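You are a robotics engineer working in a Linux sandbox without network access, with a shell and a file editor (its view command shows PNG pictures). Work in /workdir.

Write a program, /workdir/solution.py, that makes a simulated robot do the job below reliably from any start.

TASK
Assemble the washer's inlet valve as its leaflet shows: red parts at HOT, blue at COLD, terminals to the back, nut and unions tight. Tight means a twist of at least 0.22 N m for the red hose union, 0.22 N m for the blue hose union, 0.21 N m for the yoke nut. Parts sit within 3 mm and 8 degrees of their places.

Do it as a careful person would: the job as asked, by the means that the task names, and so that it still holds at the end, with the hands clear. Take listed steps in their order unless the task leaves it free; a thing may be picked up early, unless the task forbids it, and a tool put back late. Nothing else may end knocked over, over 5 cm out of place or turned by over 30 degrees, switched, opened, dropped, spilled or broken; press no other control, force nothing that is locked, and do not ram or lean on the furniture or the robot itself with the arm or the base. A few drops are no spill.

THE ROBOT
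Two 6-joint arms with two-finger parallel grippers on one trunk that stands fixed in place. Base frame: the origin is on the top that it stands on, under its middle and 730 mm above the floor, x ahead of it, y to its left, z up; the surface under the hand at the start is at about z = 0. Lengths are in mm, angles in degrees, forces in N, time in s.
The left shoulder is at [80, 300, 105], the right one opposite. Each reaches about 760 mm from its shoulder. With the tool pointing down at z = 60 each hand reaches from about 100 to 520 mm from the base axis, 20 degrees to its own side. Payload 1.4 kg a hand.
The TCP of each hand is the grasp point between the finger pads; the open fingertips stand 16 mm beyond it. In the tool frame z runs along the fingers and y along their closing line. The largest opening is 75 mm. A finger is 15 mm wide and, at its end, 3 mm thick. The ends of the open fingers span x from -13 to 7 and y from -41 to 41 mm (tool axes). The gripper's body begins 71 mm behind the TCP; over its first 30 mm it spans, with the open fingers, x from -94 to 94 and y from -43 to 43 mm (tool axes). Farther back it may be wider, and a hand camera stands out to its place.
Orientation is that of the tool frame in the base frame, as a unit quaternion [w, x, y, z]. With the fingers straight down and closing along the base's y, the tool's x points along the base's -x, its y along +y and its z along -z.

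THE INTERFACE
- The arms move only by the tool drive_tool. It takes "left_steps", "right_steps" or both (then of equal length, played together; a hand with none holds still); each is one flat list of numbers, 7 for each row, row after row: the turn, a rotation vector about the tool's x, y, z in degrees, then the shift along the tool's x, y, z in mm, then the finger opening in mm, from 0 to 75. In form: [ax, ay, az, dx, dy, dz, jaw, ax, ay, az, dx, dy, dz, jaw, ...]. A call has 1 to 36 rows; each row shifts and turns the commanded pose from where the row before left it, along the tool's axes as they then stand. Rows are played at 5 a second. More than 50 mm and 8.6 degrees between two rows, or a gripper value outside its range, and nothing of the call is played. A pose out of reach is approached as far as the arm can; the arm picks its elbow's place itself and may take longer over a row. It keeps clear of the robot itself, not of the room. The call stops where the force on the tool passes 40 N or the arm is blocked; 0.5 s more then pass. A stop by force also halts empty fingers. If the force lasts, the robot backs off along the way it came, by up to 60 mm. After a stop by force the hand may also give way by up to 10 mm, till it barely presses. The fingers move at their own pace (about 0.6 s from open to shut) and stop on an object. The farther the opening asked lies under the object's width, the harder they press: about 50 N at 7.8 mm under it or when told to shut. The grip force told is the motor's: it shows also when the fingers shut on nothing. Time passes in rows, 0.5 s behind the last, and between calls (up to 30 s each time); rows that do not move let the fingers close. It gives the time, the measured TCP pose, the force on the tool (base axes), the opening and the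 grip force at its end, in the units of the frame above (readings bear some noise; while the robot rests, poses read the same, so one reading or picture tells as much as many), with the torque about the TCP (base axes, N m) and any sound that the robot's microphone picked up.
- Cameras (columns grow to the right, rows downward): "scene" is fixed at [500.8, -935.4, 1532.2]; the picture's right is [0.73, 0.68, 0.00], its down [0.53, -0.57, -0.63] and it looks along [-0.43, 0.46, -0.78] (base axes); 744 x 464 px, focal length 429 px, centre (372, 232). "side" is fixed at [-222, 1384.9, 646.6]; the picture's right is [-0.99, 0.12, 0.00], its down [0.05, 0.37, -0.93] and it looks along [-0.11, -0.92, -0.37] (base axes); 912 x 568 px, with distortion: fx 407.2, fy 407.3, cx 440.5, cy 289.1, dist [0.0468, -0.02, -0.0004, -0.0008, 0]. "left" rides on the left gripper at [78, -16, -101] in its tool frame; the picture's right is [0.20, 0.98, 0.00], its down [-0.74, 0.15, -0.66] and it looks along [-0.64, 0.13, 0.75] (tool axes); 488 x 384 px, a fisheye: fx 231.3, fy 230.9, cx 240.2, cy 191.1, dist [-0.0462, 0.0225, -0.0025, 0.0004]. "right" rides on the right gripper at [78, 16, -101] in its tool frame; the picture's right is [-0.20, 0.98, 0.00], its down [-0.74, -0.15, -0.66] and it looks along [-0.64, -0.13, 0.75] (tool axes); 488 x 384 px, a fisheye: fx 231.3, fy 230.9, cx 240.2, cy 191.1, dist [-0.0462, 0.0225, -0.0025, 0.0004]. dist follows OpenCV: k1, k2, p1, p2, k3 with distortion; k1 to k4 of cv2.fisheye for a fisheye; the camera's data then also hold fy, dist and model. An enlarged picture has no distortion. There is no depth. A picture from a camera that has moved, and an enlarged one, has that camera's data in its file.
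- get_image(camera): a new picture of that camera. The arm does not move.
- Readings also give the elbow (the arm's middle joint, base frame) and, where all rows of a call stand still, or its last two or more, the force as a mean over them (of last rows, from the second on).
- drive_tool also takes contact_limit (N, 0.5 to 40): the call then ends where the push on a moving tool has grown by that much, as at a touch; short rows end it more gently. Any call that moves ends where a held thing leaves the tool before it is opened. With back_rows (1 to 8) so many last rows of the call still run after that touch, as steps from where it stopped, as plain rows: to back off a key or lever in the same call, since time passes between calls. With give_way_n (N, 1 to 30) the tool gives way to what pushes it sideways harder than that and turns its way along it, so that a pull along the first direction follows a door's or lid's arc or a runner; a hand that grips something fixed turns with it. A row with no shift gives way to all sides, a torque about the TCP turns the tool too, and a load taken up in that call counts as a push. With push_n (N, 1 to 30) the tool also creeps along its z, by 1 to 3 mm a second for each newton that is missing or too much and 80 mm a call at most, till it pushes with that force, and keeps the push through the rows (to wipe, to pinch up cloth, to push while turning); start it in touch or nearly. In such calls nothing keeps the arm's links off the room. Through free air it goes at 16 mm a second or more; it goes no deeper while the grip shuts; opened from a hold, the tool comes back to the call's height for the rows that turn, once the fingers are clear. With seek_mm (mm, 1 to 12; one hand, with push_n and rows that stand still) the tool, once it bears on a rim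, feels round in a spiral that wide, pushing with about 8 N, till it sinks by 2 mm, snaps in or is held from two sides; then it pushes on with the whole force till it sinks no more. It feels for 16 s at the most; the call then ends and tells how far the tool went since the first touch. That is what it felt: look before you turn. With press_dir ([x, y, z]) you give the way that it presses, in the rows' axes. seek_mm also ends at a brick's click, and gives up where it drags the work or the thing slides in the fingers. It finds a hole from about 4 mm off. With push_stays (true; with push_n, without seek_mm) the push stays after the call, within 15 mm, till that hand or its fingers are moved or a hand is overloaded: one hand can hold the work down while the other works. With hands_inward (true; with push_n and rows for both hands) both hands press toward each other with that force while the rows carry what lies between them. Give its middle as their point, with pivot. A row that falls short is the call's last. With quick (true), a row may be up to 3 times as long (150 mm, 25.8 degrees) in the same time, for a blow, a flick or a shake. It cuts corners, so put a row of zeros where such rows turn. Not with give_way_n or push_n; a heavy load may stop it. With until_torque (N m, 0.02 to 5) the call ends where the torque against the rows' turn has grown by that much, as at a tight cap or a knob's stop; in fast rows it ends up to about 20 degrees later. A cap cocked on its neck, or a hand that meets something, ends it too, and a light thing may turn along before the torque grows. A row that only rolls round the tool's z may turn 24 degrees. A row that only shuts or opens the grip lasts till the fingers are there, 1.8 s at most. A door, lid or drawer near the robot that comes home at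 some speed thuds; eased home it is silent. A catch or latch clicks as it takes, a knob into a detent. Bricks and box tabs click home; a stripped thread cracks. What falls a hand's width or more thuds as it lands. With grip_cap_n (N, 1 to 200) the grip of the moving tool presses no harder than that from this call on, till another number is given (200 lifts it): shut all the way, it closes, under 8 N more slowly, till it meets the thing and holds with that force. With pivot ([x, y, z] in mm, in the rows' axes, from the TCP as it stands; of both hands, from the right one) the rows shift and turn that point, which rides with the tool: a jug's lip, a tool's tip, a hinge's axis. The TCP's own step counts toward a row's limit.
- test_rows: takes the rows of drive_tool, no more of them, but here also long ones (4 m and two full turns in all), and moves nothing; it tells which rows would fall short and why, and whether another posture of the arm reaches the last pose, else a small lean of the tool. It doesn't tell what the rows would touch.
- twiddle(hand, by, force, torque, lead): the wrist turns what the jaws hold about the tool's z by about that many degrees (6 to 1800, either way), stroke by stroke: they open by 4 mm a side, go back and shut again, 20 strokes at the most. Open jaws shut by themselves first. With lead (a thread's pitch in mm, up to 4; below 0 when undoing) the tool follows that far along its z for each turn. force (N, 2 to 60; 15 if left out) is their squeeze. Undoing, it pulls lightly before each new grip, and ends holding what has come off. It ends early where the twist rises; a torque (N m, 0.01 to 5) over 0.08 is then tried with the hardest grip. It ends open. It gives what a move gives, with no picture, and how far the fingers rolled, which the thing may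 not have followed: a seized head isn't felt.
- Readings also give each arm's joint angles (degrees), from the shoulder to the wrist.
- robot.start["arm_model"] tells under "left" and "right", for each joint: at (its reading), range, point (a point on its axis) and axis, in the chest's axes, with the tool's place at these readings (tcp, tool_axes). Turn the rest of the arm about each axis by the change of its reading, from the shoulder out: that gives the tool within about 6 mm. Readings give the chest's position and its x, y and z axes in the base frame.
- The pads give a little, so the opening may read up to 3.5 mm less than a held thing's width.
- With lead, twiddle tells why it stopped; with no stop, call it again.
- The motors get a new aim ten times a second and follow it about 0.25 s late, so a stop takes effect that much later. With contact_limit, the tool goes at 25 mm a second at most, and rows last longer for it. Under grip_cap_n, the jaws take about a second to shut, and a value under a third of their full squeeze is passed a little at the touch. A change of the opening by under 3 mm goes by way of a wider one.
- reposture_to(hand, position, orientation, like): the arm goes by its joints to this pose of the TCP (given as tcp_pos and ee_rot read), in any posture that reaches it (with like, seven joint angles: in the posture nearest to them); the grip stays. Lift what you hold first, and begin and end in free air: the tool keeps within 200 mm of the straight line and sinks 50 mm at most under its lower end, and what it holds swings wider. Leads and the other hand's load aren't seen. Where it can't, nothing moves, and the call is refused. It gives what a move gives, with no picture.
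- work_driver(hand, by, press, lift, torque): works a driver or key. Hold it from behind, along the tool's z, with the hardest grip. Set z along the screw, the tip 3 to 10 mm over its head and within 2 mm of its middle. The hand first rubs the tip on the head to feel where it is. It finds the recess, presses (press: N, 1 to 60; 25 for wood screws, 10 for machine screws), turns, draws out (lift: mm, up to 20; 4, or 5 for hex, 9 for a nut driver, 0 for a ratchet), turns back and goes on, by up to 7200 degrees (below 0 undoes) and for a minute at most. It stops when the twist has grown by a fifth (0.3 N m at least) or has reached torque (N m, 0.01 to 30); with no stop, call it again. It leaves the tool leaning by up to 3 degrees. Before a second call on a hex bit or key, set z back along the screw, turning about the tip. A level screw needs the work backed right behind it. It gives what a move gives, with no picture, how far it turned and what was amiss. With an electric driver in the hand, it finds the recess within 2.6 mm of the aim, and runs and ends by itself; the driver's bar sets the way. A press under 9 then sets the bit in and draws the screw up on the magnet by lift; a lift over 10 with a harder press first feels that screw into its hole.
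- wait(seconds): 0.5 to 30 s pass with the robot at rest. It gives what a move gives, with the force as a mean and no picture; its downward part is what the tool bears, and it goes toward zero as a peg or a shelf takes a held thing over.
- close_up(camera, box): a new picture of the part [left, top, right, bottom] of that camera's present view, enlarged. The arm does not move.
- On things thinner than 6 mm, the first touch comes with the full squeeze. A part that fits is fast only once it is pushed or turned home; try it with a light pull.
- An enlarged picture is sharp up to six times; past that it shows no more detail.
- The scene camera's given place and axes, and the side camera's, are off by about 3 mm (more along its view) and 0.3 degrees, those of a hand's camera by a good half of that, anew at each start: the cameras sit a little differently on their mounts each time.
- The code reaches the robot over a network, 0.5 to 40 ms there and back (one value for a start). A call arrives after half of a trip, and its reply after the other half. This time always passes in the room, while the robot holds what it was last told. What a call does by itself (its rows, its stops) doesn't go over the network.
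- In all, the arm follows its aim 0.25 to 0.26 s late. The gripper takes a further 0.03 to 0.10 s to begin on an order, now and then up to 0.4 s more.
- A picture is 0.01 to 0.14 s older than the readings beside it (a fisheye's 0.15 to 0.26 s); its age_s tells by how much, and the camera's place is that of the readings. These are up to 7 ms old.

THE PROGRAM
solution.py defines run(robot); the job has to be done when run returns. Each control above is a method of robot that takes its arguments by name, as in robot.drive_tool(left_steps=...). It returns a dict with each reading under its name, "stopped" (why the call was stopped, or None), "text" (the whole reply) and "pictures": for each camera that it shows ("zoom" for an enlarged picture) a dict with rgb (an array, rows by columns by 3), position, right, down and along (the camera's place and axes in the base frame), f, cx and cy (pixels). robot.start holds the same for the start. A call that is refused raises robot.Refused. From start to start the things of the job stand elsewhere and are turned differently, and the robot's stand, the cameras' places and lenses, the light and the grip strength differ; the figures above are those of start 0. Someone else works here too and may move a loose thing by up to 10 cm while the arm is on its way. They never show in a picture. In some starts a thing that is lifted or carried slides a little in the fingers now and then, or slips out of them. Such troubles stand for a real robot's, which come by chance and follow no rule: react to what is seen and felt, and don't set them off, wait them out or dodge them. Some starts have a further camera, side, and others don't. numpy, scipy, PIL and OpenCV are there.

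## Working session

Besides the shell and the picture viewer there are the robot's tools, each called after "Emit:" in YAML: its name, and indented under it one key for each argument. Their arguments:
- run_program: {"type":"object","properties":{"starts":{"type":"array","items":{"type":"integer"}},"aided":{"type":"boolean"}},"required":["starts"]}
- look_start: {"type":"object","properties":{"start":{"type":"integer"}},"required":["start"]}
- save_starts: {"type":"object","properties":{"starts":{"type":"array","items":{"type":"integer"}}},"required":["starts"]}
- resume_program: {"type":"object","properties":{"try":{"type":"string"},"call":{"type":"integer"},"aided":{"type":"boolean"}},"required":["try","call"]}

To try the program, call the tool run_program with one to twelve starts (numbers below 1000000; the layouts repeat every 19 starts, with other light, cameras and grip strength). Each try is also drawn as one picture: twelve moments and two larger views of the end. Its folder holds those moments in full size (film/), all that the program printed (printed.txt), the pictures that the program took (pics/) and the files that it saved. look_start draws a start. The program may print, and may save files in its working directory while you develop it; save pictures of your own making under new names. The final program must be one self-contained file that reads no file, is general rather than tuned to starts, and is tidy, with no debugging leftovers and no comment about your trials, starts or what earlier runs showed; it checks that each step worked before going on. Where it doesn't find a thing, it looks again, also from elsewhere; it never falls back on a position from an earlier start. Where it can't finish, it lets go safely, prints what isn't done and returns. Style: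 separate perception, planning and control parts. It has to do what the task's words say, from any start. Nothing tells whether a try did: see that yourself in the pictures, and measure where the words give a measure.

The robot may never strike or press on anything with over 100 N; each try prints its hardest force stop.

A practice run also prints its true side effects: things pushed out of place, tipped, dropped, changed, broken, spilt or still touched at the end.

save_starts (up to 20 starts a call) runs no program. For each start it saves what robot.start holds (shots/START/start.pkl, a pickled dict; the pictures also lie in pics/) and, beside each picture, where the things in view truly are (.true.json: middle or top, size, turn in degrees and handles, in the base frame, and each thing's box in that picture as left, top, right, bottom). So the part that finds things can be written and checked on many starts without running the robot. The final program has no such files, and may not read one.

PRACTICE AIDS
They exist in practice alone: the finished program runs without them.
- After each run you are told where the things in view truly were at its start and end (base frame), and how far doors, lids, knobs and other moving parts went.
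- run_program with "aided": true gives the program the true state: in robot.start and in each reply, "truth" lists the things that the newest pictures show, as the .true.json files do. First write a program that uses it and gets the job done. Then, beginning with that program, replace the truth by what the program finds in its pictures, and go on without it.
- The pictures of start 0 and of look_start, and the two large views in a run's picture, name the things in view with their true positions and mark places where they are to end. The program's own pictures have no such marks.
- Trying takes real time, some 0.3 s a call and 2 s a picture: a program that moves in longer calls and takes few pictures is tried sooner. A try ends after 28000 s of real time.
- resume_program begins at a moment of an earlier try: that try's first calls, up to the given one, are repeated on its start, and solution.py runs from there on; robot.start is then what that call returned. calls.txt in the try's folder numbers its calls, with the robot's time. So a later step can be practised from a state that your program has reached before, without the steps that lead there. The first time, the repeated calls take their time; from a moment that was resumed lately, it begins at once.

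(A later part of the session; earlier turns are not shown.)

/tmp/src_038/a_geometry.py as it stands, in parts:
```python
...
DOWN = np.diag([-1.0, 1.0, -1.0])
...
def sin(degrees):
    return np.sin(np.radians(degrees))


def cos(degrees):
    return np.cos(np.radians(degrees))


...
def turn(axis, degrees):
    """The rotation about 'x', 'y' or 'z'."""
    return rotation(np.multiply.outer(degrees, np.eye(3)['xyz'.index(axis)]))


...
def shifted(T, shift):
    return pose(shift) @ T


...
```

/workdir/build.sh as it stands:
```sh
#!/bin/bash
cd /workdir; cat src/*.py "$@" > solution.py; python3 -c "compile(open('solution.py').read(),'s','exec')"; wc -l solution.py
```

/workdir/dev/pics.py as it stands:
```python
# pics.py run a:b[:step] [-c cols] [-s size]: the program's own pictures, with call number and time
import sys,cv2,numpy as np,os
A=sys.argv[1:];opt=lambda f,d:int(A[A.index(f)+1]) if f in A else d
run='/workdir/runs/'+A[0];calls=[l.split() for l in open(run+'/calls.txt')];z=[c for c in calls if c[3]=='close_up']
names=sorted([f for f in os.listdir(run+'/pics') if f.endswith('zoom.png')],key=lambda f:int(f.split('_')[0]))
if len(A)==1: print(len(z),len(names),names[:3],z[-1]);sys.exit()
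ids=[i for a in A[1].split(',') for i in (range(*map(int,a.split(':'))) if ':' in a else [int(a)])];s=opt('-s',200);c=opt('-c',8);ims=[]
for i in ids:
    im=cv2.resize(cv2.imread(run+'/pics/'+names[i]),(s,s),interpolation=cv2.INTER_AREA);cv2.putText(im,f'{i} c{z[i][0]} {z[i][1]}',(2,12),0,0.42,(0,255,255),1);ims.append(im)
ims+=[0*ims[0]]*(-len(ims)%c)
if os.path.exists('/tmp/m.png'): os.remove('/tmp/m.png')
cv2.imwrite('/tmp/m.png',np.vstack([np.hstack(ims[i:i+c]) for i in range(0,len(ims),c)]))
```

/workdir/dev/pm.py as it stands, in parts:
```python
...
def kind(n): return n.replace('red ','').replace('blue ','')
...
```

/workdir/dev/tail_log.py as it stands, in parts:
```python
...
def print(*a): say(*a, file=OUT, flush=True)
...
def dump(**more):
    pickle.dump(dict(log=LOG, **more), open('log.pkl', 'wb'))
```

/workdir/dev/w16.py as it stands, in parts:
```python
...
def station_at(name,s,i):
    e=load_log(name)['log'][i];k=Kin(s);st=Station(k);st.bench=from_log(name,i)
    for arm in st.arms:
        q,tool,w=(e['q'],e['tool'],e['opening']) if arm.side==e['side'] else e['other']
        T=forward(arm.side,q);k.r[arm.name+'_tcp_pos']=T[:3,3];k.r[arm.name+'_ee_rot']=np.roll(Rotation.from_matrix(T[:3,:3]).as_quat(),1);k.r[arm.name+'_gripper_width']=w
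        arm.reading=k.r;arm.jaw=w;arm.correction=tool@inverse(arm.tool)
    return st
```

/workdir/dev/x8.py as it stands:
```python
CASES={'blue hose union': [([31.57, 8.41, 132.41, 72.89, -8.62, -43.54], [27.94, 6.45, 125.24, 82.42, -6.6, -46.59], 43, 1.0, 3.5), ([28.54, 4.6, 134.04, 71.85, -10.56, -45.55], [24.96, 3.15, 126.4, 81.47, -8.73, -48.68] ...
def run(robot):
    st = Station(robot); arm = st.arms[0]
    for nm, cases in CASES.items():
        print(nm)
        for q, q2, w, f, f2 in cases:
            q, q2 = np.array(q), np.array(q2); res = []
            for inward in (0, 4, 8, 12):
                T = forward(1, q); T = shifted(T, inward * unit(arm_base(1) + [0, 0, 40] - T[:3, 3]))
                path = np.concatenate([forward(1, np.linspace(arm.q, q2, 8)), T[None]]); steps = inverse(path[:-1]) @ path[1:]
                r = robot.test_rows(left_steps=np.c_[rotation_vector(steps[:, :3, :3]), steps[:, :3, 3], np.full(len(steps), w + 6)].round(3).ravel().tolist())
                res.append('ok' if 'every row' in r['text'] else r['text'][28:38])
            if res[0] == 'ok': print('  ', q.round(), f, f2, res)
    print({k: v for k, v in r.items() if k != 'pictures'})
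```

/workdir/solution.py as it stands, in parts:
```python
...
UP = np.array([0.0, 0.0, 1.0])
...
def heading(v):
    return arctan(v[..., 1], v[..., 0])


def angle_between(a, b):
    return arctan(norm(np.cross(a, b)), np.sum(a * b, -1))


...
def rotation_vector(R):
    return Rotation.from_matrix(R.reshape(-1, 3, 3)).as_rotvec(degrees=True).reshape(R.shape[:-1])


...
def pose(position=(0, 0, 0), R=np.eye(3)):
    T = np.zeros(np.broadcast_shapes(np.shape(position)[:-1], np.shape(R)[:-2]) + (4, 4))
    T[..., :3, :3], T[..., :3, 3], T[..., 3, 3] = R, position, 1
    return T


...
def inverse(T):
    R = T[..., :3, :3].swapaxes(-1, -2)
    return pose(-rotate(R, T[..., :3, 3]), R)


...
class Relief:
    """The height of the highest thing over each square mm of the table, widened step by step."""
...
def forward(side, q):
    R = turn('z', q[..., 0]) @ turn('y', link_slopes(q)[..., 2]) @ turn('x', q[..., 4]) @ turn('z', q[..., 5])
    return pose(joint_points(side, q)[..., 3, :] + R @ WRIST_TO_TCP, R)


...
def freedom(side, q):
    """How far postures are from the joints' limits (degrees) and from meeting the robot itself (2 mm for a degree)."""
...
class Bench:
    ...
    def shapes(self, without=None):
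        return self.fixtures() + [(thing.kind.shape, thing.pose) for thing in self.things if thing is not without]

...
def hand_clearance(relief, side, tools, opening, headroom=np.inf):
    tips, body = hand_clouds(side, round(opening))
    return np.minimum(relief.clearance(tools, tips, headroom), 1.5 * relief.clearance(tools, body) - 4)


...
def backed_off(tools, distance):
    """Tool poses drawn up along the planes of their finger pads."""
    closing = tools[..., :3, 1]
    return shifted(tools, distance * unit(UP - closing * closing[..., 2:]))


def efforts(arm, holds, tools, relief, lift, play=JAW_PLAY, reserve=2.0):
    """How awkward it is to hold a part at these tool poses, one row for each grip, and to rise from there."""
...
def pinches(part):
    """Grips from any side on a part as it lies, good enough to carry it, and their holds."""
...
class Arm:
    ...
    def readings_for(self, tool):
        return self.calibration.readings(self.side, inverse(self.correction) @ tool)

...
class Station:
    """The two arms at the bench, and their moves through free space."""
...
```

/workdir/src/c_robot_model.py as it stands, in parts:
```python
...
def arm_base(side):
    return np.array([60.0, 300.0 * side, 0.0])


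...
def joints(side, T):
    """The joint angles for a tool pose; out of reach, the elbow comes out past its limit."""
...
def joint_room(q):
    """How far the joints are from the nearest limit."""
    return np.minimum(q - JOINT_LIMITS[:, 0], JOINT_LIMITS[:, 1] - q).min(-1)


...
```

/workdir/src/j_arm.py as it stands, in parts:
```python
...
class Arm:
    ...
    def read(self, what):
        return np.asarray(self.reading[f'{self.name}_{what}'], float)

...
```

```bash
cd /workdir/dev; cat > w33.py <<'P'
from w16 import *
st=station_at('039_start26',26,390);b=st.bench;arm=st.arms[0]
p=[p for p in b.things if p.kind.name=='blue hose union'][0];print(p.middle,heading(p.pose[:3,2]),arm.q)
rel=Relief(b.shapes(without=p));grips,holds=pinches(p);tools=p.pose@grips
c=efforts(arm,holds,tools[:,None],rel,30,reserve=-14.)[:,0];ok=np.flatnonzero(np.isfinite(c));print(len(grips),len(ok))
f=freedom(1,arm.readings_for(tools[ok]));f2=freedom(1,arm.readings_for(backed_off(tools[ok],30)))
C=[]
for k in np.argsort(-np.minimum(f,f2)):
    i=ok[k];q=arm.readings_for(tools[i]);C.append((int(i),q.round(2).tolist(),arm.readings_for(backed_off(tools[i],30)).round(2).tolist(),float(holds[i].width),float(f[k].round(1)),float(f2[k].round(1)),round(float(angle_between(grips[i,:3,1],UP)))))
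    if len(C)<25: print(C[-1],hand_clearance(rel,1,tools[i][None],holds[i].width+7,-.5))
open('x8.py','w').write('CASES='+repr(C[:150])+'''
def run(robot):
    st = Station(robot); arm = st.arms[0]; out = open('out.txt', 'w')
    for i, q, q2, w, f, f2, a in CASES:
        q, q2 = np.array(q), np.array(q2); res = []
        for play in (7, 28):
            path = forward(1, np.vstack([np.linspace(arm.q, q2, 6), q])); steps = inverse(path[:-1]) @ path[1:]
            r = robot.test_rows(left_steps=np.c_[rotation_vector(steps[:, :3, :3]), steps[:, :3, 3], np.full(len(steps), min(w + play, 75))].round(3).ravel().tolist())
            res.append(r['text'][:150])
        print(i, q.round(), w, f, f2, a, res, file=out, flush=True)
    print({k: v for k, v in r.items() if k != 'pictures'})
''')
P
export OMP_NUM_THREADS=1 OPENBLAS_NUM_THREADS=1; python3 w33.py; cd ..; cp solution.py /tmp/final_040.py; cp solution.py old/final_040.py; ./build.sh dev/x8.py
```

```text
[114.49 343.24  17.23] -121.37691853439635 [ 14.36  -8.43 124.46  83.17 -17.25 -55.15]
1896 10
(363, [34.71, 6.72, 132.06, 70.79, -11.18, -39.38], [31.74, 4.76, 127.16, 78.13, -9.7, -42.0], 36.0, 2.8, 9.9, 90) [8.]
(387, [31.9, 2.67, 134.05, 69.44, -13.13, -41.11], [28.89, 1.07, 128.77, 76.92, -11.79, -43.87], 36.0, 2.8, 9.6, 90) [8.]
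(411, [28.85, -1.29, 136.05, 68.24, -15.25, -43.05], [25.8, -2.51, 130.41, 75.83, -14.04, -45.95], 36.0, 2.7, 8.5, 90) [8.]
(435, [25.5, -5.11, 138.03, 67.22, -17.55, -45.26], [22.44, -5.95, 132.08, 74.89, -16.47, -48.26], 36.0, 2.7, 7.1, 90) [8.]
(459, [21.84, -8.75, 139.98, 66.42, -20.03, -47.76], [18.78, -9.19, 133.74, 74.14, -19.08, -50.84], 36.0, 2.7, 5.4, 90) [8.]
(340, [41.9, 6.58, 132.25, 69.05, -3.27, -21.76], [40.21, 3.1, 128.31, 76.55, -2.47, -23.26], 36.0, 2.4, 6.5, 90) [8.]
(316, [43.35, 11.62, 129.95, 70.96, -2.17, -20.72], [41.73, 7.86, 126.49, 78.23, -1.29, -22.09], 36.0, 2.4, 6.6, 90) [3.5]
(483, [17.81, -12.15, 141.91, 65.86, -22.71, -50.64], [14.79, -12.2, 135.42, 73.59, -21.86, -53.77], 36.0, 1.9, 3.7, 90) [8.]
(507, [13.37, -15.22, 143.78, 65.6, -25.57, -53.98], [10.44, -14.91, 137.08, 73.32, -24.82, -57.11], 36.0, 0.1, 1.6, 90) [3.]
(293, [47.76, 15.48, 128.49, 71.77, 4.38, -4.3], [47.85, 10.99, 125.84, 78.92, 4.33, -4.22], 36.0, 0.0, -1.3, 90) [3.5]
2299 solution.py
```

```bash
cd /workdir/dev; python3 - <<'P'
s=open('x8.py').read();head=s[:s.index('def run')]
open('x8.py','w').write(head+'''
def run(robot):
    st = Station(robot); arm = st.arms[0]; out = open('out.txt', 'w')
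    def test(q2, T, w):
        path = np.concatenate([forward(1, np.linspace(arm.q, q2, 6)), T[None]]); steps = inverse(path[:-1]) @ path[1:]
        return robot.test_rows(left_steps=np.c_[rotation_vector(steps[:, :3, :3]), steps[:, :3, 3], np.full(len(steps), w)].round(3).ravel().tolist())
    for i, q, q2, w, f, f2, a in CASES:
        q, q2 = np.array(q), np.array(q2); T = forward(1, q)
        for play in (7, 28):
            res = []
            for way in ([-1, 0, 0], [0, 0, -1], [0, -1, 0]):
                lo, hi = -16., 16.
                for _ in range(5):
                    mid = (lo + hi) / 2; r = test(q2, shifted(T, mid * np.array(way, float)), w + play)
                    if 'short' in r['text']: hi = mid; last = r
                    else: lo = mid
                res.append((lo, round(float(freedom(1, joints(1, shifted(T, lo * np.array(way, float))))), 1)))
            print(i, q.round(), w + play, f, T[:3, 3].round(), res, file=out, flush=True)
    print({k: v for k, v in last.items() if k != 'pictures'}, file=out)
    print({k: v for k, v in test(q2, forward(1, q2), 40).items() if k != 'pictures'}, file=out, flush=True)
''')
P
cd ..; ./build.sh dev/x8.py
```

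```text
2309 solution.py
```

Emit:
run_program:
  starts: [7]
  aided: true

```text
start 7: the program ran to its end; ended at 8 s after 301 calls; force stops 0; side effects: none; picture: runs/041_start7/film.png
truly, at the start (base frame, mm): diaphragm middle [492.0, 388.0, 20.0], turned 32.0 degrees; plunger middle [335.0, 374.0, 26.0], turned 54.0 degrees; plunger guide middle [169.0, 201.0, 13.0], turned -103.0 degrees; red coil middle [511.0, -341.0, 29.0], turned -62.0 degrees; strainer middle [561.0, 256.0, 16.0], turned 17.0 degrees; hose washer middle [289.0, 210.0, 22.0], turned -90.0 degrees; diaphragm middle [386.0, -134.0, 20.0], turned 7.0 degrees; plunger middle [257.0, -195.0, 26.0], turned -179.0 degrees; plunger guide middle [435.0, -370.0, 35.0], turned 57.0 degrees; blue coil middle [297.0, -62.0, 29.0], turned -9.0 degrees; strainer middle [241.0, -129.0, 28.0], turned -145.0 degrees; hose washer middle [289.0, -170.0, 22.0], turned -90.0 degrees; coil yoke middle [279.0, 95.0, 22.0], turned -90.0 degrees; red hose union middle [339.0, -273.0, 35.0], turned -12.0 degrees; blue hose union middle [134.0, 347.0, 15.0], turned -48.0 degrees; yoke nut middle [193.0, -73.0, 9.0], turned -111.0 degrees
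truly, at the end (base frame, mm): diaphragm middle [492.0, 388.0, 20.0], turned 32.0 degrees; plunger middle [335.0, 374.0, 26.0], turned 54.0 degrees; plunger guide middle [169.0, 201.0, 13.0], turned -103.0 degrees; red coil middle [511.0, -341.0, 29.0], turned -62.0 degrees; strainer middle [561.0, 256.0, 16.0], turned 17.0 degrees; hose washer middle [289.0, 210.0, 22.0], turned -90.0 degrees; diaphragm middle [386.0, -134.0, 20.0], turned 7.0 degrees; plunger middle [257.0, -195.0, 26.0], turned -179.0 degrees; plunger guide middle [435.0, -370.0, 35.0], turned 57.0 degrees; blue coil middle [297.0, -62.0, 29.0], turned -9.0 degrees; strainer middle [241.0, -129.0, 28.0], turned -145.0 degrees; hose washer middle [289.0, -170.0, 22.0], turned -90.0 degrees; coil yoke middle [279.0, 95.0, 22.0], turned -90.0 degrees; red hose union middle [339.0, -273.0, 35.0], turned -12.0 degrees; blue hose union middle [134.0, 347.0, 15.0], turned -48.0 degrees; yoke nut middle [193.0, -73.0, 9.0], turned -111.0 degrees
```

```bash
cd /workdir; cat runs/041_start7/out.txt
```

```text
363 [ 35.   7. 132.  71. -11. -39.] 43.0 2.8 [146. 366.  28.] [(1.0, 2.3), (15.0, 2.8), (15.0, 2.8)]
363 [ 35.   7. 132.  71. -11. -39.] 64.0 2.8 [146. 366.  28.] [(1.0, 2.3), (15.0, 2.8), (15.0, 2.8)]
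387 [ 32.   3. 134.  69. -13. -41.] 43.0 2.8 [146. 365.  28.] [(1.0, 2.3), (15.0, 2.8), (15.0, 2.8)]
387 [ 32.   3. 134.  69. -13. -41.] 64.0 2.8 [146. 365.  28.] [(1.0, 2.3), (15.0, 2.8), (15.0, 2.8)]
411 [ 29.  -1. 136.  68. -15. -43.] 43.0 2.7 [146. 364.  28.] [(1.0, 2.2), (15.0, 2.7), (15.0, 2.7)]
411 [ 29.  -1. 136.  68. -15. -43.] 64.0 2.7 [146. 364.  28.] [(1.0, 2.2), (15.0, 2.7), (15.0, 2.7)]
435 [ 26.  -5. 138.  67. -18. -45.] 43.0 2.7 [145. 363.  28.] [(1.0, 2.2), (15.0, 2.7), (15.0, 0.9)]
435 [ 26.  -5. 138.  67. -18. -45.] 64.0 2.7 [145. 363.  28.] [(1.0, 2.2), (15.0, 2.7), (15.0, 0.9)]
459 [ 22.  -9. 140.  66. -20. -48.] 43.0 2.7 [145. 363.  28.] [(1.0, 2.2), (15.0, 2.7), (15.0, -1.0)]
459 [ 22.  -9. 140.  66. -20. -48.] 64.0 2.7 [145. 363.  28.] [(1.0, 2.2), (15.0, 2.7), (15.0, -1.0)]
340 [ 42.   7. 132.  69.  -3. -22.] 43.0 2.4 [145. 367.  28.] [(1.0, 2.0), (15.0, 2.5), (15.0, 2.5)]
340 [ 42.   7. 132.  69.  -3. -22.] 64.0 2.4 [145. 367.  28.] [(1.0, 2.0), (15.0, 2.5), (15.0, 2.5)]
316 [ 43.  12. 130.  71.  -2. -21.] 43.0 2.4 [145. 368.  28.] [(2.0, 1.5), (15.0, 2.5), (15.0, 2.5)]
316 [ 43.  12. 130.  71.  -2. -21.] 64.0 2.4 [145. 368.  28.] [(2.0, 1.5), (15.0, 2.5), (15.0, 2.5)]
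483 [ 18. -12. 142.  66. -23. -51.] 43.0 1.9 [145. 362.  28.] [(1.0, 1.6), (15.0, 2.6), (15.0, -2.9)]
483 [ 18. -12. 142.  66. -23. -51.] 64.0 1.9 [145. 362.  28.] [(1.0, 1.6), (15.0, 2.6), (15.0, -2.9)]
507 [ 13. -15. 144.  66. -26. -54.] 43.0 0.1 [144. 361.  28.] [(1.0, -0.2), (15.0, 2.6), (15.0, -4.6)]
507 [ 13. -15. 144.  66. -26. -54.] 64.0 0.1 [144. 361.  28.] [(1.0, -0.2), (15.0, 2.6), (15.0, -4.6)]
293 [ 48.  15. 128.  72.   4.  -4.] 43.0 0.0 [144. 369.  28.] [(2.0, -0.7), (15.0, 1.0), (11.0, -1.7)]
293 [ 48.  15. 128.  72.   4.  -4.] 64.0 0.0 [144. 369.  28.] [(2.0, -0.7), (15.0, 1.0), (11.0, -1.7)]
{'stopped': None, 'text': "left hand would fall short: row 6 (row 6: the arm would meet the robot's body; short by 23.0 mm and 0.0 degrees; another posture of the arm reaches the last pose)", 'left hand would fall short': "row 6 (row 6: the arm would meet the robot's body; short by 23.0 mm and 0.0 degrees; another posture of the arm reaches the last pose)", 'truth': [{'name': 'diaphragm', 'centre': [492.0, 388.0, 20.0], 'size': [26.0, 26.0, 16.0], 'yaw': 32.0, 'tilt': 0, 'foot_top_z': [12.0, 28.0]}, {'name': 'plunger', 'centre': [335.0, 374.0, 26.0], 'size': [10.0, 10.0, 28.0], 'yaw': 54.0, 'tilt': 0, 'foot_top_z': [12.0, 40.0]}, {'name': 'plunger guide', 'centre': [169.0, 201.0, 13.0], 'size': [33.0, 31.0, 46.0], 'yaw': -103.0, 'tilt': 98, 'foot_top_z': [-5.0, 32.0]}, {'name': 'red coil', 'centre': [511.0, -341.0, 29.0], 'size': [38.0, 53.0, 34.0], 'yaw': -62.0, 'tilt': 0, 'foot_top_z': [12.0, 47.0]}, {'name': 'strainer', 'centre': [561.0, 256.0, 16.0], 'size': [17.0, 17.0, 31.0], 'yaw': 17.0, 'tilt': 0, 'foot_top_z': [0.0, 31.0]}, {'name': 'hose washer', 'centre': [289.0, 210.0, 22.0], 'size': [26.0, 24.0, 4.0], 'yaw': -90.0, 'tilt': 0, 'foot_top_z': [20.0, 24.0]},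 {'name': 'diaphragm', 'centre': [386.0, -134.0, 20.0], 'size': [26.0, 26.0, 16.0], 'yaw': 7.0, 'tilt': 0, 'foot_top_z': [12.0, 28.0]}, {'name': 'plunger', 'centre': [257.0, -195.0, 26.0], 'size': [10.0, 10.0, 28.0], 'yaw': -179.0, 'tilt': 0, 'foot_top_z': [12.0, 40.0]}, {'name': 'plunger guide', 'centre': [435.0, -370.0, 35.0], 'size': [33.0, 31.0, 46.0], 'yaw': 57.0, 'tilt': 0, 'foot_top_z': [12.0, 58.0]}, {'name': 'blue coil', 'centre': [297.0, -62.0, 29.0], 'size': [38.0, 53.0, 34.0], 'yaw': -9.0, 'tilt': 0, 'foot_top_z': [12.0, 47.0]}, {'name': 'strainer', 'centre': [241.0, -129.0, 28.0], 'size': [17.0, 17.0, 31.0], 'yaw': -145.0, 'tilt': 0, 'foot_top_z': [12.0, 43.0]}, {'name': 'hose washer', 'centre': [289.0, -170.0, 22.0], 'size': [26.0, 24.0, 4.0], 'yaw': -90.0, 'tilt': 0, 'foot_top_z': [20.0, 24.0]}, {'name': 'coil yoke', 'centre': [279.0, 95.0, 22.0], 'size': [124.0, 26.0, 4.0], 'yaw': -90.0, 'tilt': 0, 'foot_top_z': [20.0, 24.0]}, {'name': 'red hose union', 'centre': [339.0, -273.0, 35.0], 'size': [36.0, 36.0, 45.0], 'yaw': -12.0, 'tilt': 0, 'foot_top_z': [12.0, 57.0]}, {'name': 'blue hose union', 'centre': [134.0, 347.0, 15.0], 'size': [36.0, 36.0, 45.0], 'yaw': -48.0, 'tilt': 113, 'foot_top_z': [-17.0, 47.0]}, {'name': 'yoke nut', 'centre': [193.0, -73.0, 9.0], 'size': [28.0, 28.0, 17.0], 'yaw': -111.0, 'tilt': 0, 'foot_top_z': [0.0, 17.0]}]}
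{'stopped': None, 'text': 'every row is in reach', 'every row is in reach': '', 'truth': [{'name': 'diaphragm', 'centre': [492.0, 388.0, 20.0], 'size': [26.0, 26.0, 16.0], 'yaw': 32.0, 'tilt': 0, 'foot_top_z': [12.0, 28.0]}, {'name': 'plunger', 'centre': [335.0, 374.0, 26.0], 'size': [10.0, 10.0, 28.0], 'yaw': 54.0, 'tilt': 0, 'foot_top_z': [12.0, 40.0]}, {'name': 'plunger guide', 'centre': [169.0, 201.0, 13.0], 'size': [33.0, 31.0, 46.0], 'yaw': -103.0, 'tilt': 98, 'foot_top_z': [-5.0, 32.0]}, {'name': 'red coil', 'centre': [511.0, -341.0, 29.0], 'size': [38.0, 53.0, 34.0], 'yaw': -62.0, 'tilt': 0, 'foot_top_z': [12.0, 47.0]}, {'name': 'strainer', 'centre': [561.0, 256.0, 16.0], 'size': [17.0, 17.0, 31.0], 'yaw': 17.0, 'tilt': 0, 'foot_top_z': [0.0, 31.0]}, {'name': 'hose washer', 'centre': [289.0, 210.0, 22.0], 'size': [26.0, 24.0, 4.0], 'yaw': -90.0, 'tilt': 0, 'foot_top_z': [20.0, 24.0]}, {'name': 'diaphragm', 'centre': [386.0, -134.0, 20.0], 'size': [26.0, 26.0, 16.0], 'yaw': 7.0, 'tilt': 0, 'foot_top_z': [12.0, 28.0]}, {'name': 'plunger', 'centre': [257.0, -195.0, 26.0], 'size': [10.0, 10.0, 28.0], 'yaw': -179.0, 'tilt': 0, 'foot_top_z': [12.0, 40.0]}, {'name': 'plunger guide', 'centre': [435.0, -370.0, 35.0], 'size': [33.0, 31.0, 46.0], 'yaw': 57.0, 'tilt': 0, 'foot_top_z': [12.0, 58.0]}, {'name': 'blue coil', 'centre': [297.0, -62.0, 29.0], 'size': [38.0, 53.0, 34.0], 'yaw': -9.0, 'tilt': 0, 'foot_top_z': [12.0, 47.0]}, {'name': 'strainer', 'centre': [241.0, -129.0, 28.0], 'size': [17.0, 17.0, 31.0], 'yaw': -145.0, 'tilt': 0, 'foot_top_z': [12.0, 43.0]}, {'name': 'hose washer', 'centre': [289.0, -170.0, 22.0], 'size': [26.0, 24.0, 4.0], 'yaw': -90.0, 'tilt': 0, 'foot_top_z': [20.0, 24.0]}, {'name': 'coil yoke', 'centre': [279.0, 95.0, 22.0], 'size': [124.0, 26.0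, 4.0], 'yaw': -90.0, 'tilt': 0, 'foot_top_z': [20.0, 24.0]}, {'name': 'red hose union', 'centre': [339.0, -273.0, 35.0], 'size': [36.0, 36.0, 45.0], 'yaw': -12.0, 'tilt': 0, 'foot_top_z': [12.0, 57.0]}, {'name': 'blue hose union', 'centre': [134.0, 347.0, 15.0], 'size': [36.0, 36.0, 45.0], 'yaw': -48.0, 'tilt': 113, 'foot_top_z': [-17.0, 47.0]}, {'name': 'yoke nut', 'centre': [193.0, -73.0, 9.0], 'size': [28.0, 28.0, 17.0], 'yaw': -111.0, 'tilt': 0, 'foot_top_z': [0.0, 17.0]}]}
```

```bash
cd /workdir; python3 dev/pics.py 040_start197 236:300 -c 8 -s 200
```

```text
(no output)
```

View /tmp/m.png

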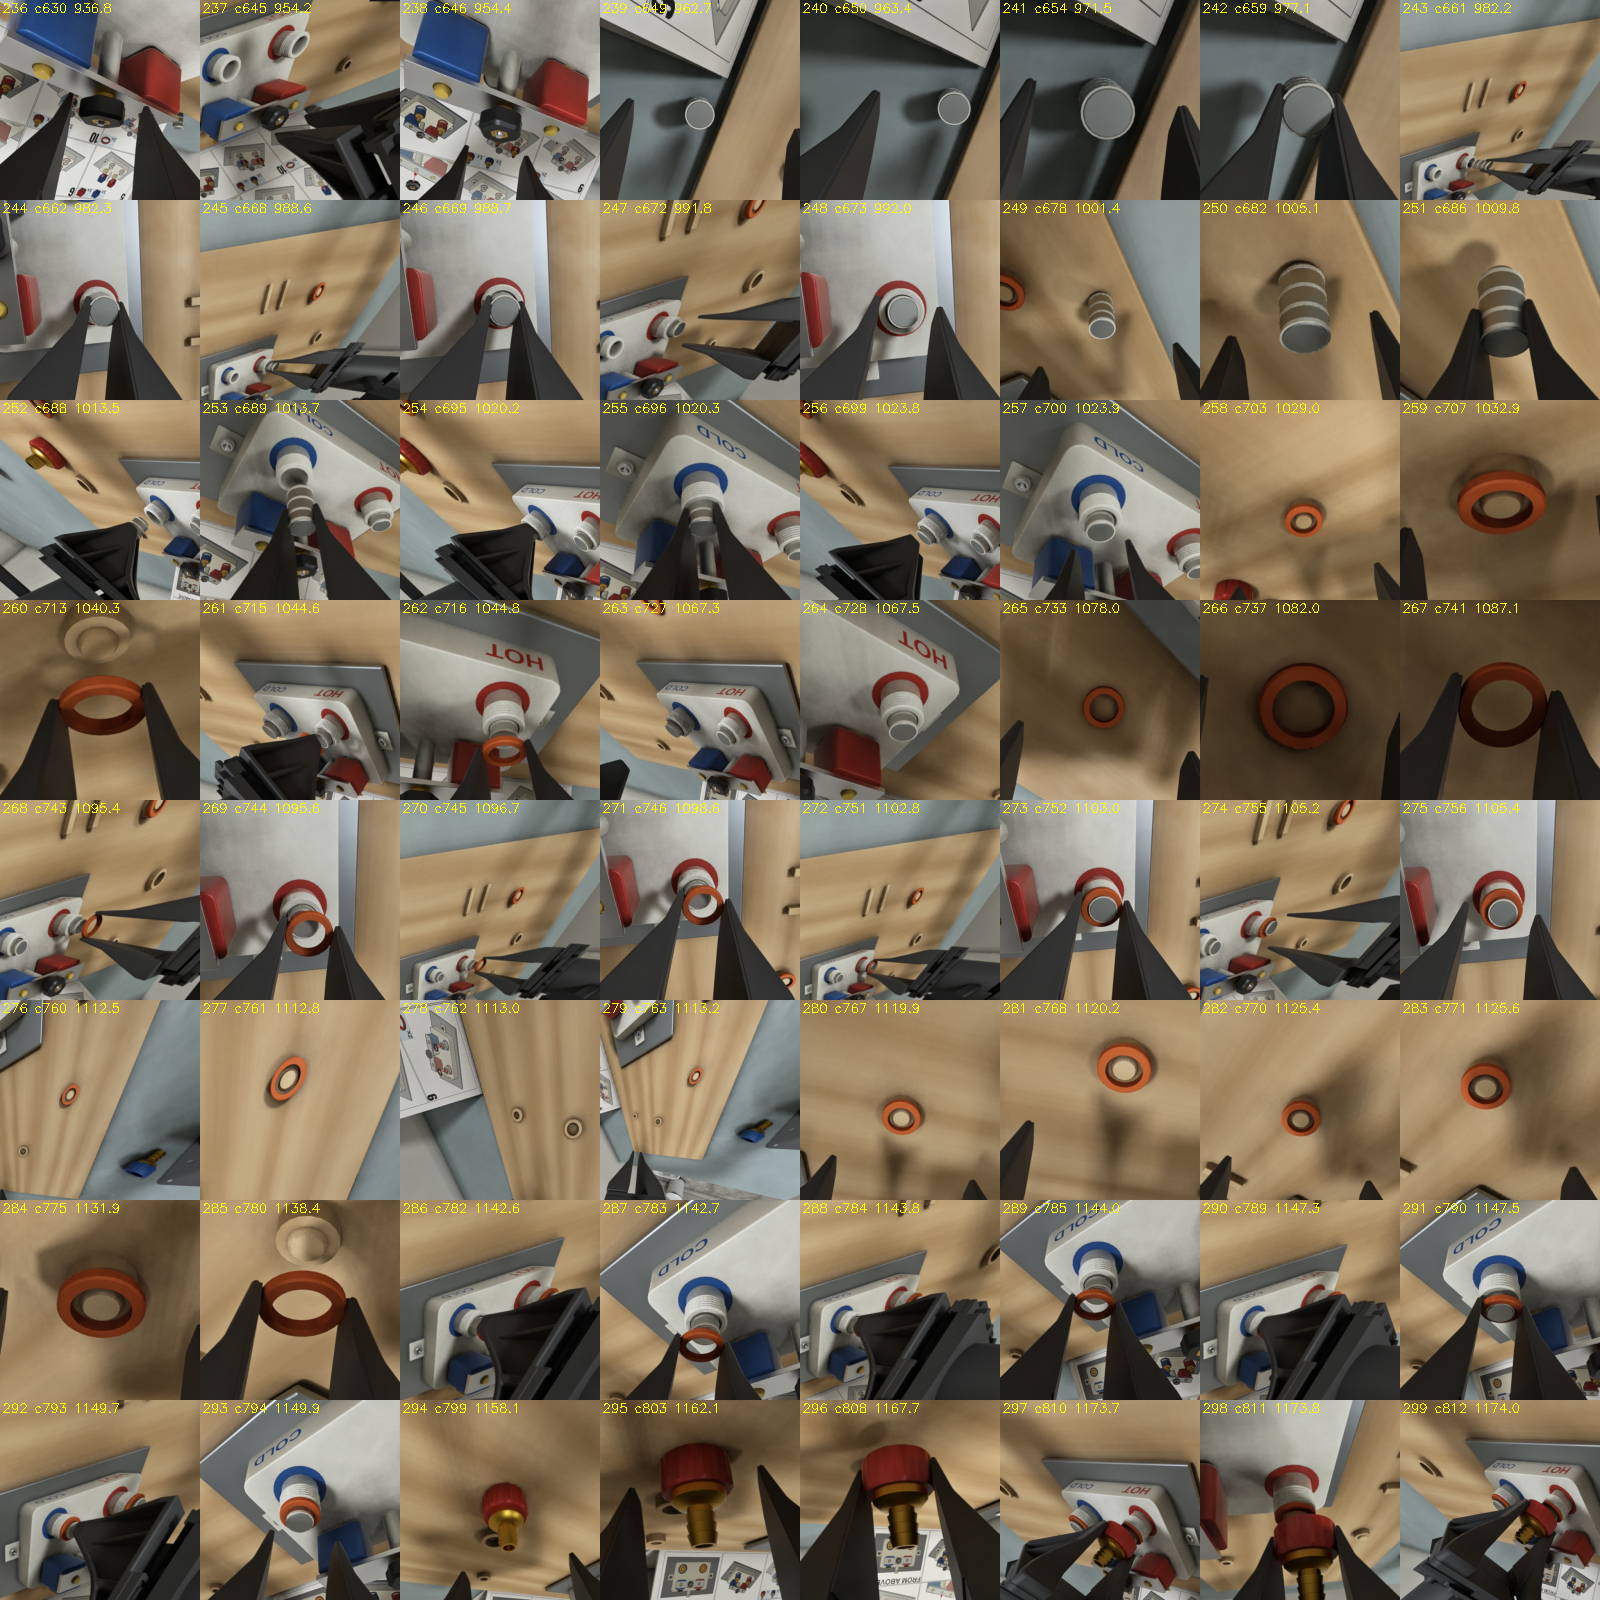

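```bash
cd /workdir; python3 - <<'P'
import glob,re
for f in sorted(glob.glob('runs/03[6789]_*/out.txt')):
    L=open(f).read().split('\n');step='';buf=[]
    for l in L:
        if l.startswith('=='): step=l[3:].split(' call')[0]
        if 'line pick' in l or 'stopped: touch' in l and True: buf.append(l)
        elif l.strip().startswith('shut'):
            s=' '.join(buf)
            if 'touch' in s and 'line pick' in s:
                out=[]
                for b in buf:
                    if 'touch' in b: out.append('T')
                    else:
                        m=re.findall(r'\[([^\]]*)\]',b);d=m[0].split();F=m[1].split();out.append(f'dz{float(d[2]):.1f}/F{float(F[2]):.0f}')
                F=re.findall(r'\[([^\]]*)\]',l)[0].split()
                print(f.split('/')[1],step,' '.join(out),'shut',F[2],l.split(' w ')[1])
            buf=[]
        elif 'meet the robot' not in l and 'out of reach' not in l: buf=[]
P
```

```text
036_start28 yoke nut T dz1.6/F1 dz1.2/F7 dz0.7/F8 shut 6.3 27.0 ff 42.7
038_start52 hose union at COLD T dz1.2/F1 T dz1.3/F2 T dz1.3/F2 dz1.1/F9 dz0.8/F17 shut 0.5 34.7 ff 26.7
038_start53 strainer at HOT T dz6.5/F-0 T dz6.5/F0 T dz6.5/F1 dz5.4/F7 dz4.7/F16 shut 5.2 31.8 ff 26.0
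```

```bash
cd /workdir/dev; cat > x8.py <<'P'
def run(robot):
    import pickle
    st = Station(robot); arm = st.arms[0]; out = open('out.txt', 'w'); R = []
    def test(q2, T, w):
        path = np.concatenate([forward(1, np.linspace(arm.q, q2, 6)), T[None]]); steps = inverse(path[:-1]) @ path[1:]
        return robot.test_rows(left_steps=np.c_[rotation_vector(steps[:, :3, :3]), steps[:, :3, 3], np.full(len(steps), w)].round(3).ravel().tolist())['text']
    rng = np.random.default_rng(int(abs(robot.start['left_tcp_pos'][0] * 10)))
    while len(R) < 170:
        b, z, lean, roll, cant = rng.uniform(-75, 60), rng.uniform(12, 45), rng.uniform(-45, -5), rng.uniform(-110, 110), rng.uniform(-25, 25)
        way = np.array([cos(b), sin(b), 0]); Rm = turn('z', b) @ turn('y', -lean) @ turn('x', cant) @ turn('z', roll) @ DOWN
        at = lambda r: pose(arm_base(1) + r * way + [0, 0, z], Rm)
        rs = np.arange(230, 50, -4.); qs = joints(1, np.array([at(r) for r in rs])); f = freedom(1, qs); jr = joint_room(qs)
        good = np.flatnonzero(f > 8)
        if abs(Rm[2, 1]) > 0.5 or not len(good): continue
        i = good[-1]; bad = [k for k in range(i, len(rs)) if jr[k] < 0.5]; j = bad[0] - 1 if bad else len(rs) - 1
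        if f[j] > -3: continue
        if 'short' in test(qs[i], at(rs[i]), 50): print('far one fails', qs[i].round(), f[i], file=out); R.append((qs[i], None, 'far')); continue
        hi, lo, why = rs[i], rs[j], ''
        for _ in range(5):
            mid = (lo + hi) / 2; t = test(qs[i], at(mid), 50)
            if 'short' in t: lo, why = mid, t[36:90]
            else: hi = mid
        q = joints(1, at(hi)); R.append((q, joints(1, at(lo)), why))
        print(round(b), round(z), round(lean), round(roll), round(cant), at(hi)[:3, 3].round(), q.round(), round(float(freedom(1, q)), 1), why, file=out, flush=True)
    pickle.dump(R, open('edge.pkl', 'wb'))
P
cd ..; ./build.sh dev/x8.py; cd dev; cat sim.py | head -40
```

```text
2313 solution.py
# kinematic stand-in for the robot: catches plain errors in planning code
from lib import *
class Kin:
    Refused=RuntimeError
    def __init__(s,n):
        s.start=load_start(n);s.r={k:v for k,v in s.start.items() if k!='pictures'};s.r['stopped']=None;s.n=0;s.t=0
    def drive_tool(s,**k):
        for h in SIDES:
            if h+'_steps' in k:
                T=pose(np.array(s.r[h+'_tcp_pos']),Rotation.from_quat(np.roll(s.r[h+'_ee_rot'],-1)).as_matrix())
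                for row in np.reshape(k[h+'_steps'],(-1,7)):
                    assert norm(row[:3])<=8.6 and norm(row[3:6])<=50,row
                    T=T@pose(row[3:6],rotation(row[:3]));s.t+=.2
                s.r=dict(s.r);s.r[h+'_tcp_pos']=T[:3,3];s.r[h+'_ee_rot']=np.roll(Rotation.from_matrix(T[:3,:3]).as_quat(),1);s.r[h+'_gripper_width']=row[6]
        s.t+=.5;return s.r
    def close_up(s,camera,box):
        s.n+=1;L=Lens.of(s.start['pictures'][camera]);b=np.array(box,float);m=(b[:2]+b[2:])/2
        P=L.rays(np.array([[b[0],m[1]],[b[2],m[1]],[m[0],b[1]],[m[0],b[3]]]));xy=P[:,:2]/P[:,2:];f=488/np.ptp(xy,axis=0).max();c=244-f*(xy.max(0)+xy.min(0))/2
        return dict(pictures=dict(zoom=dict(rgb=np.zeros((488,488,3),np.uint8),f=f,cx=c[0],cy=c[1])))
if __name__=='__main__':
  for x,y in((422,120),(372,-80),(422,20)):
    r=Kin(5);st=Station(r);st.bench=Bench(pose([x-3,y,47]));sc=Scout(st)
    for a in st.arms: st.park(a)
    log=[]
    def lr(self,arm,points,worth,own,f=Scout.look_round):
        n=r.n;f(self,arm,points,worth,own);print(arm.name,arm.q.round(),arm.tool[:3,3].round(),r.n-n,(worth>0).sum());log.append((points,worth))
    sc.look_round=lambda *a:lr(sc,*a)
    t=time.time();P=search_points(st.bench,80);sc.survey(P);print(len(P),r.n,r.t,time.time()-t);P,w=log[-1];print(P[w>0,:2].round().astype(int).tolist())
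```

Emit:
run_program:
  starts: [7,8]
  aided: true

```text
start 7: the program ran to its end; ended at 27 s after 1020 calls; force stops 0; side effects: none; picture: runs/042_start7/film.png
truly, at the start (base frame, mm): diaphragm middle [492.0, 388.0, 20.0], turned 32.0 degrees; plunger middle [335.0, 374.0, 26.0], turned 54.0 degrees; plunger guide middle [169.0, 201.0, 13.0], turned -103.0 degrees; red coil middle [511.0, -341.0, 29.0], turned -62.0 degrees; strainer middle [561.0, 256.0, 16.0], turned 17.0 degrees; hose washer middle [289.0, 210.0, 22.0], turned -90.0 degrees; diaphragm middle [386.0, -134.0, 20.0], turned 7.0 degrees; plunger middle [257.0, -195.0, 26.0], turned -179.0 degrees; plunger guide middle [435.0, -370.0, 35.0], turned 57.0 degrees; blue coil middle [297.0, -62.0, 29.0], turned -9.0 degrees; strainer middle [241.0, -129.0, 28.0], turned -145.0 degrees; hose washer middle [289.0, -170.0, 22.0], turned -90.0 degrees; coil yoke middle [279.0, 95.0, 22.0], turned -90.0 degrees; red hose union middle [339.0, -273.0, 35.0], turned -12.0 degrees; blue hose union middle [134.0, 347.0, 15.0], turned -48.0 degrees; yoke nut middle [193.0, -73.0, 9.0], turned -111.0 degrees
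truly, at the end (base frame, mm): diaphragm middle [492.0, 388.0, 20.0], turned 32.0 degrees; plunger middle [335.0, 374.0, 26.0], turned 54.0 degrees; plunger guide middle [169.0, 201.0, 13.0], turned -103.0 degrees; red coil middle [511.0, -341.0, 29.0], turned -62.0 degrees; strainer middle [561.0, 256.0, 16.0], turned 17.0 degrees; hose washer middle [289.0, 210.0, 22.0], turned -90.0 degrees; diaphragm middle [386.0, -134.0, 20.0], turned 7.0 degrees; plunger middle [257.0, -195.0, 26.0], turned -179.0 degrees; plunger guide middle [435.0, -370.0, 35.0], turned 57.0 degrees; blue coil middle [297.0, -62.0, 29.0], turned -9.0 degrees; strainer middle [241.0, -129.0, 28.0], turned -145.0 degrees; hose washer middle [289.0, -170.0, 22.0], turned -90.0 degrees; coil yoke middle [279.0, 95.0, 22.0], turned -90.0 degrees; red hose union middle [339.0, -273.0, 35.0], turned -12.0 degrees; blue hose union middle [134.0, 347.0, 15.0], turned -48.0 degrees; yoke nut middle [193.0, -73.0, 9.0], turned -111.0 degrees

start 8: the program ran to its end; ended at 7 s after 1020 calls; force stops 0; side effects: none; picture: runs/042_start8/film.png
truly, at the start (base frame, mm): diaphragm middle [231.0, 232.0, 20.0], turned 20.0 degrees; plunger middle [424.0, 328.0, 26.0], turned 61.0 degrees; plunger guide middle [426.0, 393.0, 35.0], turned -24.0 degrees; red coil middle [400.0, -315.0, 29.0], turned -104.0 degrees; strainer middle [234.0, 325.0, 28.0], turned -31.0 degrees; hose washer middle [289.0, 210.0, 22.0], turned -90.0 degrees; diaphragm middle [409.0, -128.0, 20.0], turned 103.0 degrees; plunger middle [315.0, -115.0, 26.0], turned -43.0 degrees; plunger guide middle [533.0, -235.0, 35.0], turned -97.0 degrees; blue coil middle [181.0, 60.0, 20.0], turned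 126.0 degrees; strainer middle [224.0, -280.0, 28.0], turned 134.0 degrees; hose washer middle [289.0, -170.0, 22.0], turned -90.0 degrees; coil yoke middle [279.0, 95.0, 22.0], turned -90.0 degrees; red hose union middle [296.0, -333.0, 35.0], turned 86.0 degrees; blue hose union middle [390.0, 269.0, 35.0], turned -15.0 degrees; valve body middle [422.0, 20.0, 60.0], turned -90.0 degrees
truly, at the end (base frame, mm): diaphragm middle [231.0, 232.0, 20.0], turned 20.0 degrees; plunger middle [424.0, 328.0, 26.0], turned 61.0 degrees; plunger guide middle [426.0, 393.0, 35.0], turned -24.0 degrees; red coil middle [400.0, -315.0, 29.0], turned -104.0 degrees; strainer middle [234.0, 325.0, 28.0], turned -31.0 degrees; hose washer middle [289.0, 210.0, 22.0], turned -90.0 degrees; diaphragm middle [409.0, -128.0, 20.0], turned 103.0 degrees; plunger middle [315.0, -115.0, 26.0], turned -43.0 degrees; plunger guide middle [533.0, -235.0, 35.0], turned -97.0 degrees; blue coil middle [181.0, 60.0, 20.0], turned 126.0 degrees; strainer middle [224.0, -280.0, 28.0], turned 134.0 degrees; hose washer middle [289.0, -170.0, 22.0], turned -90.0 degrees; coil yoke middle [279.0, 95.0, 22.0], turned -90.0 degrees; red hose union middle [296.0, -333.0, 35.0], turned 86.0 degrees; blue hose union middle [390.0, 269.0, 35.0], turned -15.0 degrees; valve body middle [422.0, 20.0, 60.0], turned -90.0 degrees
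```

```bash
cd /workdir; sort -k1,1n runs/042_start7/out.txt | cut -c1-130 | awk 'NR%3==0'
```

```text
-68 38 -23 108 -17 [115. 162.  38.] [-44.   2. 132.  74.   6. -86.] -0.1 ow 6: the arm would meet the robot's body; short by 5.
-61 27 -24 20 15 [105. 218.  27.] [-69.   1. 137.  68. -11. -27.] -9.6 ow 6: the arm would meet the robot's body; short by 5.
-58 12 -30 -14 15 [118. 207.  12.] [-72.  14. 132.  66.  -8.   2.] -7.0 ow 6: the arm would meet the robot's body; short by 6.
-54 25 -16 42 5 [106. 237.  25.] [-48. -16. 145.  66.  -6. -36.] -7.3 ow 6: the arm would meet the robot's body; short by 4.
-51 20 -11 -77 3 [148. 193.  20.] [-67.  -9. 140.  61.   0.  61.] 1.9 ow 6: the arm would meet the robot's body; short by 5.
-50 38 -16 40 -14 [108. 242.  38.] [-26. -12. 143.  69.   6. -17.] -7.0 ow 6: the arm would meet the robot's body; short by 5.
-46 41 -21 36 -2 [111. 247.  41.] [-36. -11. 141.  71.  -2. -27.] -7.0 ow 6: the arm would meet the robot's body; short by 4.
-42 20 -44 51 -19 [116. 250.  20.] [-18.  20. 135.  72.   2. -34.] -6.7 ow 6: the arm would meet the robot's body; short by 4.
-39 15 -25 -59 4 [147. 229.  15.] [-53.   4. 136.  65.   2.  46.] 3.2 ow 6: the arm would meet the robot's body; short by 3.
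-37 13 -34 20 10 [109. 264.  13.] [-40.   7. 142.  66.  -7. -23.] -7.0 ow 6: the arm would meet the robot's body; short by 3.
-37 42 -10 -70 5 [154. 230.  42.] [-57. -16. 140.  67.  -2.  51.] -0.5 ow 6: the arm would meet the robot's body; short by 5.
-35 28 -31 -9 -25 [139. 244.  28.] [-19.  12. 133.  71.  16.  24.] -10.1 ow 6: the arm would meet the robot's body; short by 4.
-33 13 -15 -86 16 [168. 230.  13.] [-60.  -2. 141.  62.  -7.  60.] 0.0 ow 6: the arm would meet the robot's body; short by 5.
-32 15 -16 -19 4 [171. 229.  15.] [-39.   1. 135.  60.  -2.  13.] -4.6 ow 6: the arm would meet the robot's body; short by 6.
-31 12 -15 -14 -9 [173. 232.  12.] [-27.   1. 135.  59.   8.  18.] -5.0 ow 6: the arm would meet the robot's body; short by 6.
-30 24 -15 -67 10 [155. 244.  24.] [-52.  -8. 141.  64.  -3.  46.] 1.6 ow 6: the arm would meet the robot's body; short by 5.
-29 43 -6 59 5 [158. 246.  43.] [-20. -23. 142.  66.  -6. -50.] -3.8 ow 6: the arm would meet the robot's body; short by 5.
-28 29 -8 52 12 [152. 252.  29.] [-28. -21. 144.  64. -12. -52.] -4.2 ow 6: the arm would meet the robot's body; short by 5.
-25 34 -5 -57 -10 [164. 252.  34.] [-27. -23. 143.  64.  10.  54.] -1.7 ow 6: the arm would meet the robot's body; short by 3.
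-23 33 -30 -3 -10 [151. 261.  33.] [-16.   7. 133.  71.   7.   9.] -3.9 ow 6: the arm would meet the robot's body; short by 6.
-21 43 -31 8 -18 [146. 266.  43.] [ -6.   8. 132.  74.  10.   6.] -9.1 ow 6: the arm would meet the robot's body; short by 7.
-18 35 -23 -91 -24 [156. 269.  35.] [ -9. -10. 139.  78.  20. 100.] -8.1 ow 6: the arm would meet the robot's body; short by 6.
-15 26 -23 58 -16 [141. 278.  26.] [ 11.  -2. 141.  67.   5. -34.] -4.9 ow 6: the arm would meet the robot's body; short by 3.
-13 38 -21 88 -11 [161. 277.  38.] [ 12.  -9. 140.  72.   1. -65.] -6.8 ow 6: the arm would meet the robot's body; short by 5.
-10 26 -22 76 -2 [160. 283.  26.] [  6.  -7. 140.  69.  -4. -62.] -2.8 ow 6: the arm would meet the robot's body; short by 3.
-9 37 -30 -1 -24 [160. 285.  37.] [  9.  11. 131.  73.  15.  16.] -5.5 ow 6: the arm would meet the robot's body; short by 4.
-8 26 -15 -46 -23 [151. 287.  26.] [  4. -11. 142.  69.  19.  59.] -4.9 ow 6: the arm would meet the robot's body; short by 5.
-5 19 -43 -40 -2 [125. 294.  19.] [-11.  15. 137.  71.   6.  35.] -6.2 ow 6: the arm would meet the robot's body; short by 4.
-2 14 -32 48 -1 [127. 297.  14.] [  9.   3. 142.  67.  -5. -39.] -5.2 ow 6: the arm would meet the robot's body; short by 4.
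1 19 -18 -39 20 [180. 302.  19.] [-21.   5. 136.  63. -12.  17.] -4.0 ow 6: the arm would meet the robot's body; short by 5.
2 27 -21 -77 -18 [164. 304.  27.] [  6. -10. 140.  71.  17.  80.] -4.4 ow 6: the arm would meet the robot's body; short by 5.
5 42 -19 70 10 [166. 309.  42.] [  8. -12. 138.  72. -12. -67.] -2.3 ow 6: the arm would meet the robot's body; short by 3.
7 29 -29 41 -22 [131. 309.  29.] [ 35.   6. 140.  69.   7. -17.] -4.1 ow 6: the arm would meet the robot's body; short by 3.
8 16 -42 3 18 [122. 308.  16.] [ -6.  18. 137.  69.  -9. -13.] -10.8 ow 6: the arm would meet the robot's body; short by 4.
11 21 -12 -85 -14 [172. 321.  21.] [ 10. -19. 144.  66.  14.  85.] -4.8 ow 6: the arm would meet the robot's body; short by 5.
13 30 -8 104 7 [185. 330.  30.] [ 22. -25. 145.  66.  -8. -95.] -4.9 ow 6: the arm would meet the robot's body; short by 4.
15 41 -10 63 8 [168. 329.  41.] [ 21. -19. 141.  68.  -9. -58.] -2.9 ow 6: the arm would meet the robot's body; short by 4.
18 22 -19 -92 18 [159. 331.  22.] [-14.  -5. 143.  67.  -6.  62.] -5.3 ow 6: the arm would meet the robot's body; short by 5.
21 45 -12 83 6 [169. 343.  45.] [ 31. -20. 140.  71.  -8. -74.] -5.0 ow 6: the arm would meet the robot's body; short by 6.
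24 32 -31 -24 -13 [142. 337.  32.] [ 30.   6. 135.  71.  10.  29.] -7.7 ow 6: the arm would meet the robot's body; short by 6.
25 34 -11 -20 16 [188. 360.  34.] [  9.  -1. 133.  63. -12.   4.] -2.0 ow 6: the arm would meet the robot's body; short by 5.
27 22 -13 -107 -15 [170. 355.  22.] [ 28. -20. 144.  69.  15. 108.] -2.4 ow 6: the arm would meet the robot's body; short by 5.
29 36 -9 -79 -15 [165. 358.  36.] [ 29. -21. 142.  68.  15.  79.] -3.5 ow 6: the arm would meet the robot's body; short by 5.
30 19 -43 2 1 [125. 338.  19.] [ 30.  19. 134.  70.  -1.  -2.] -9.4 ow 6: the arm would meet the robot's body; short by 5.
33 19 -16 9 2 [152. 361.  19.] [ 33.  -4. 139.  61.  -2.  -9.] -9.5 ow 6: the arm would meet the robot's body; short by 6.
35 16 -17 -92 21 [143. 358.  16.] [ -1.  -3. 144.  65.  -8.  57.] -4.0 ow 6: the arm would meet the robot's body; short by 6.
36 42 -26 -95 -10 [140. 358.  42.] [ 30. -11. 138.  78.  12.  90.] -8.1 ow 6: the arm would meet the robot's body; short by 6.
38 29 -11 35 22 [143. 364.  29.] [ 25. -11. 141.  66. -19. -48.] 1.6 ow 6: the arm would meet the robot's body; short by 4.
41 15 -15 -55 25 [142. 371.  15.] [ 10.   4. 140.  62. -13.  24.] 1.4 ow 6: the arm would meet the robot's body; short by 3.
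45 22 -21 86 -10 [151. 391.  22.] [ 66.  -1. 137.  67.   2. -67.] 0.9 ow 6: the arm would meet the robot's body; short by 4.
49 39 -8 4 -9 [153. 407.  39.] [ 57.  -7. 134.  62.   7.   3.] -1.7 ow 6: the arm would meet the robot's body; short by 5.
53 23 -20 21 20 [129. 391.  23.] [ 41.   3. 135.  66. -16. -32.] -5.6 ow 6: the arm would meet the robot's body; short by 5.
54 15 -27 90 5 [135. 405.  15.] [ 63.   2. 135.  70.  -9. -82.] -3.7 ow 6: the arm would meet the robot's body; short by 5.
55 19 -26 -60 9 [109. 369.  19.] [ 35.  -0. 141.  67.   0.  42.] -7.0 ow 6: the arm would meet the robot's body; short by 4.
56 31 -25 -72 6 [118. 384.  31.] [ 38.  -3. 138.  71.   2.  56.] -4.8 ow 6: the arm would meet the robot's body; short by 6.
58 43 -6 -31 -4 [131. 414.  43.] [ 55. -14. 137.  63.   4.  27.] -3.3 ow 6: the arm would meet the robot's body; short by 5.
```

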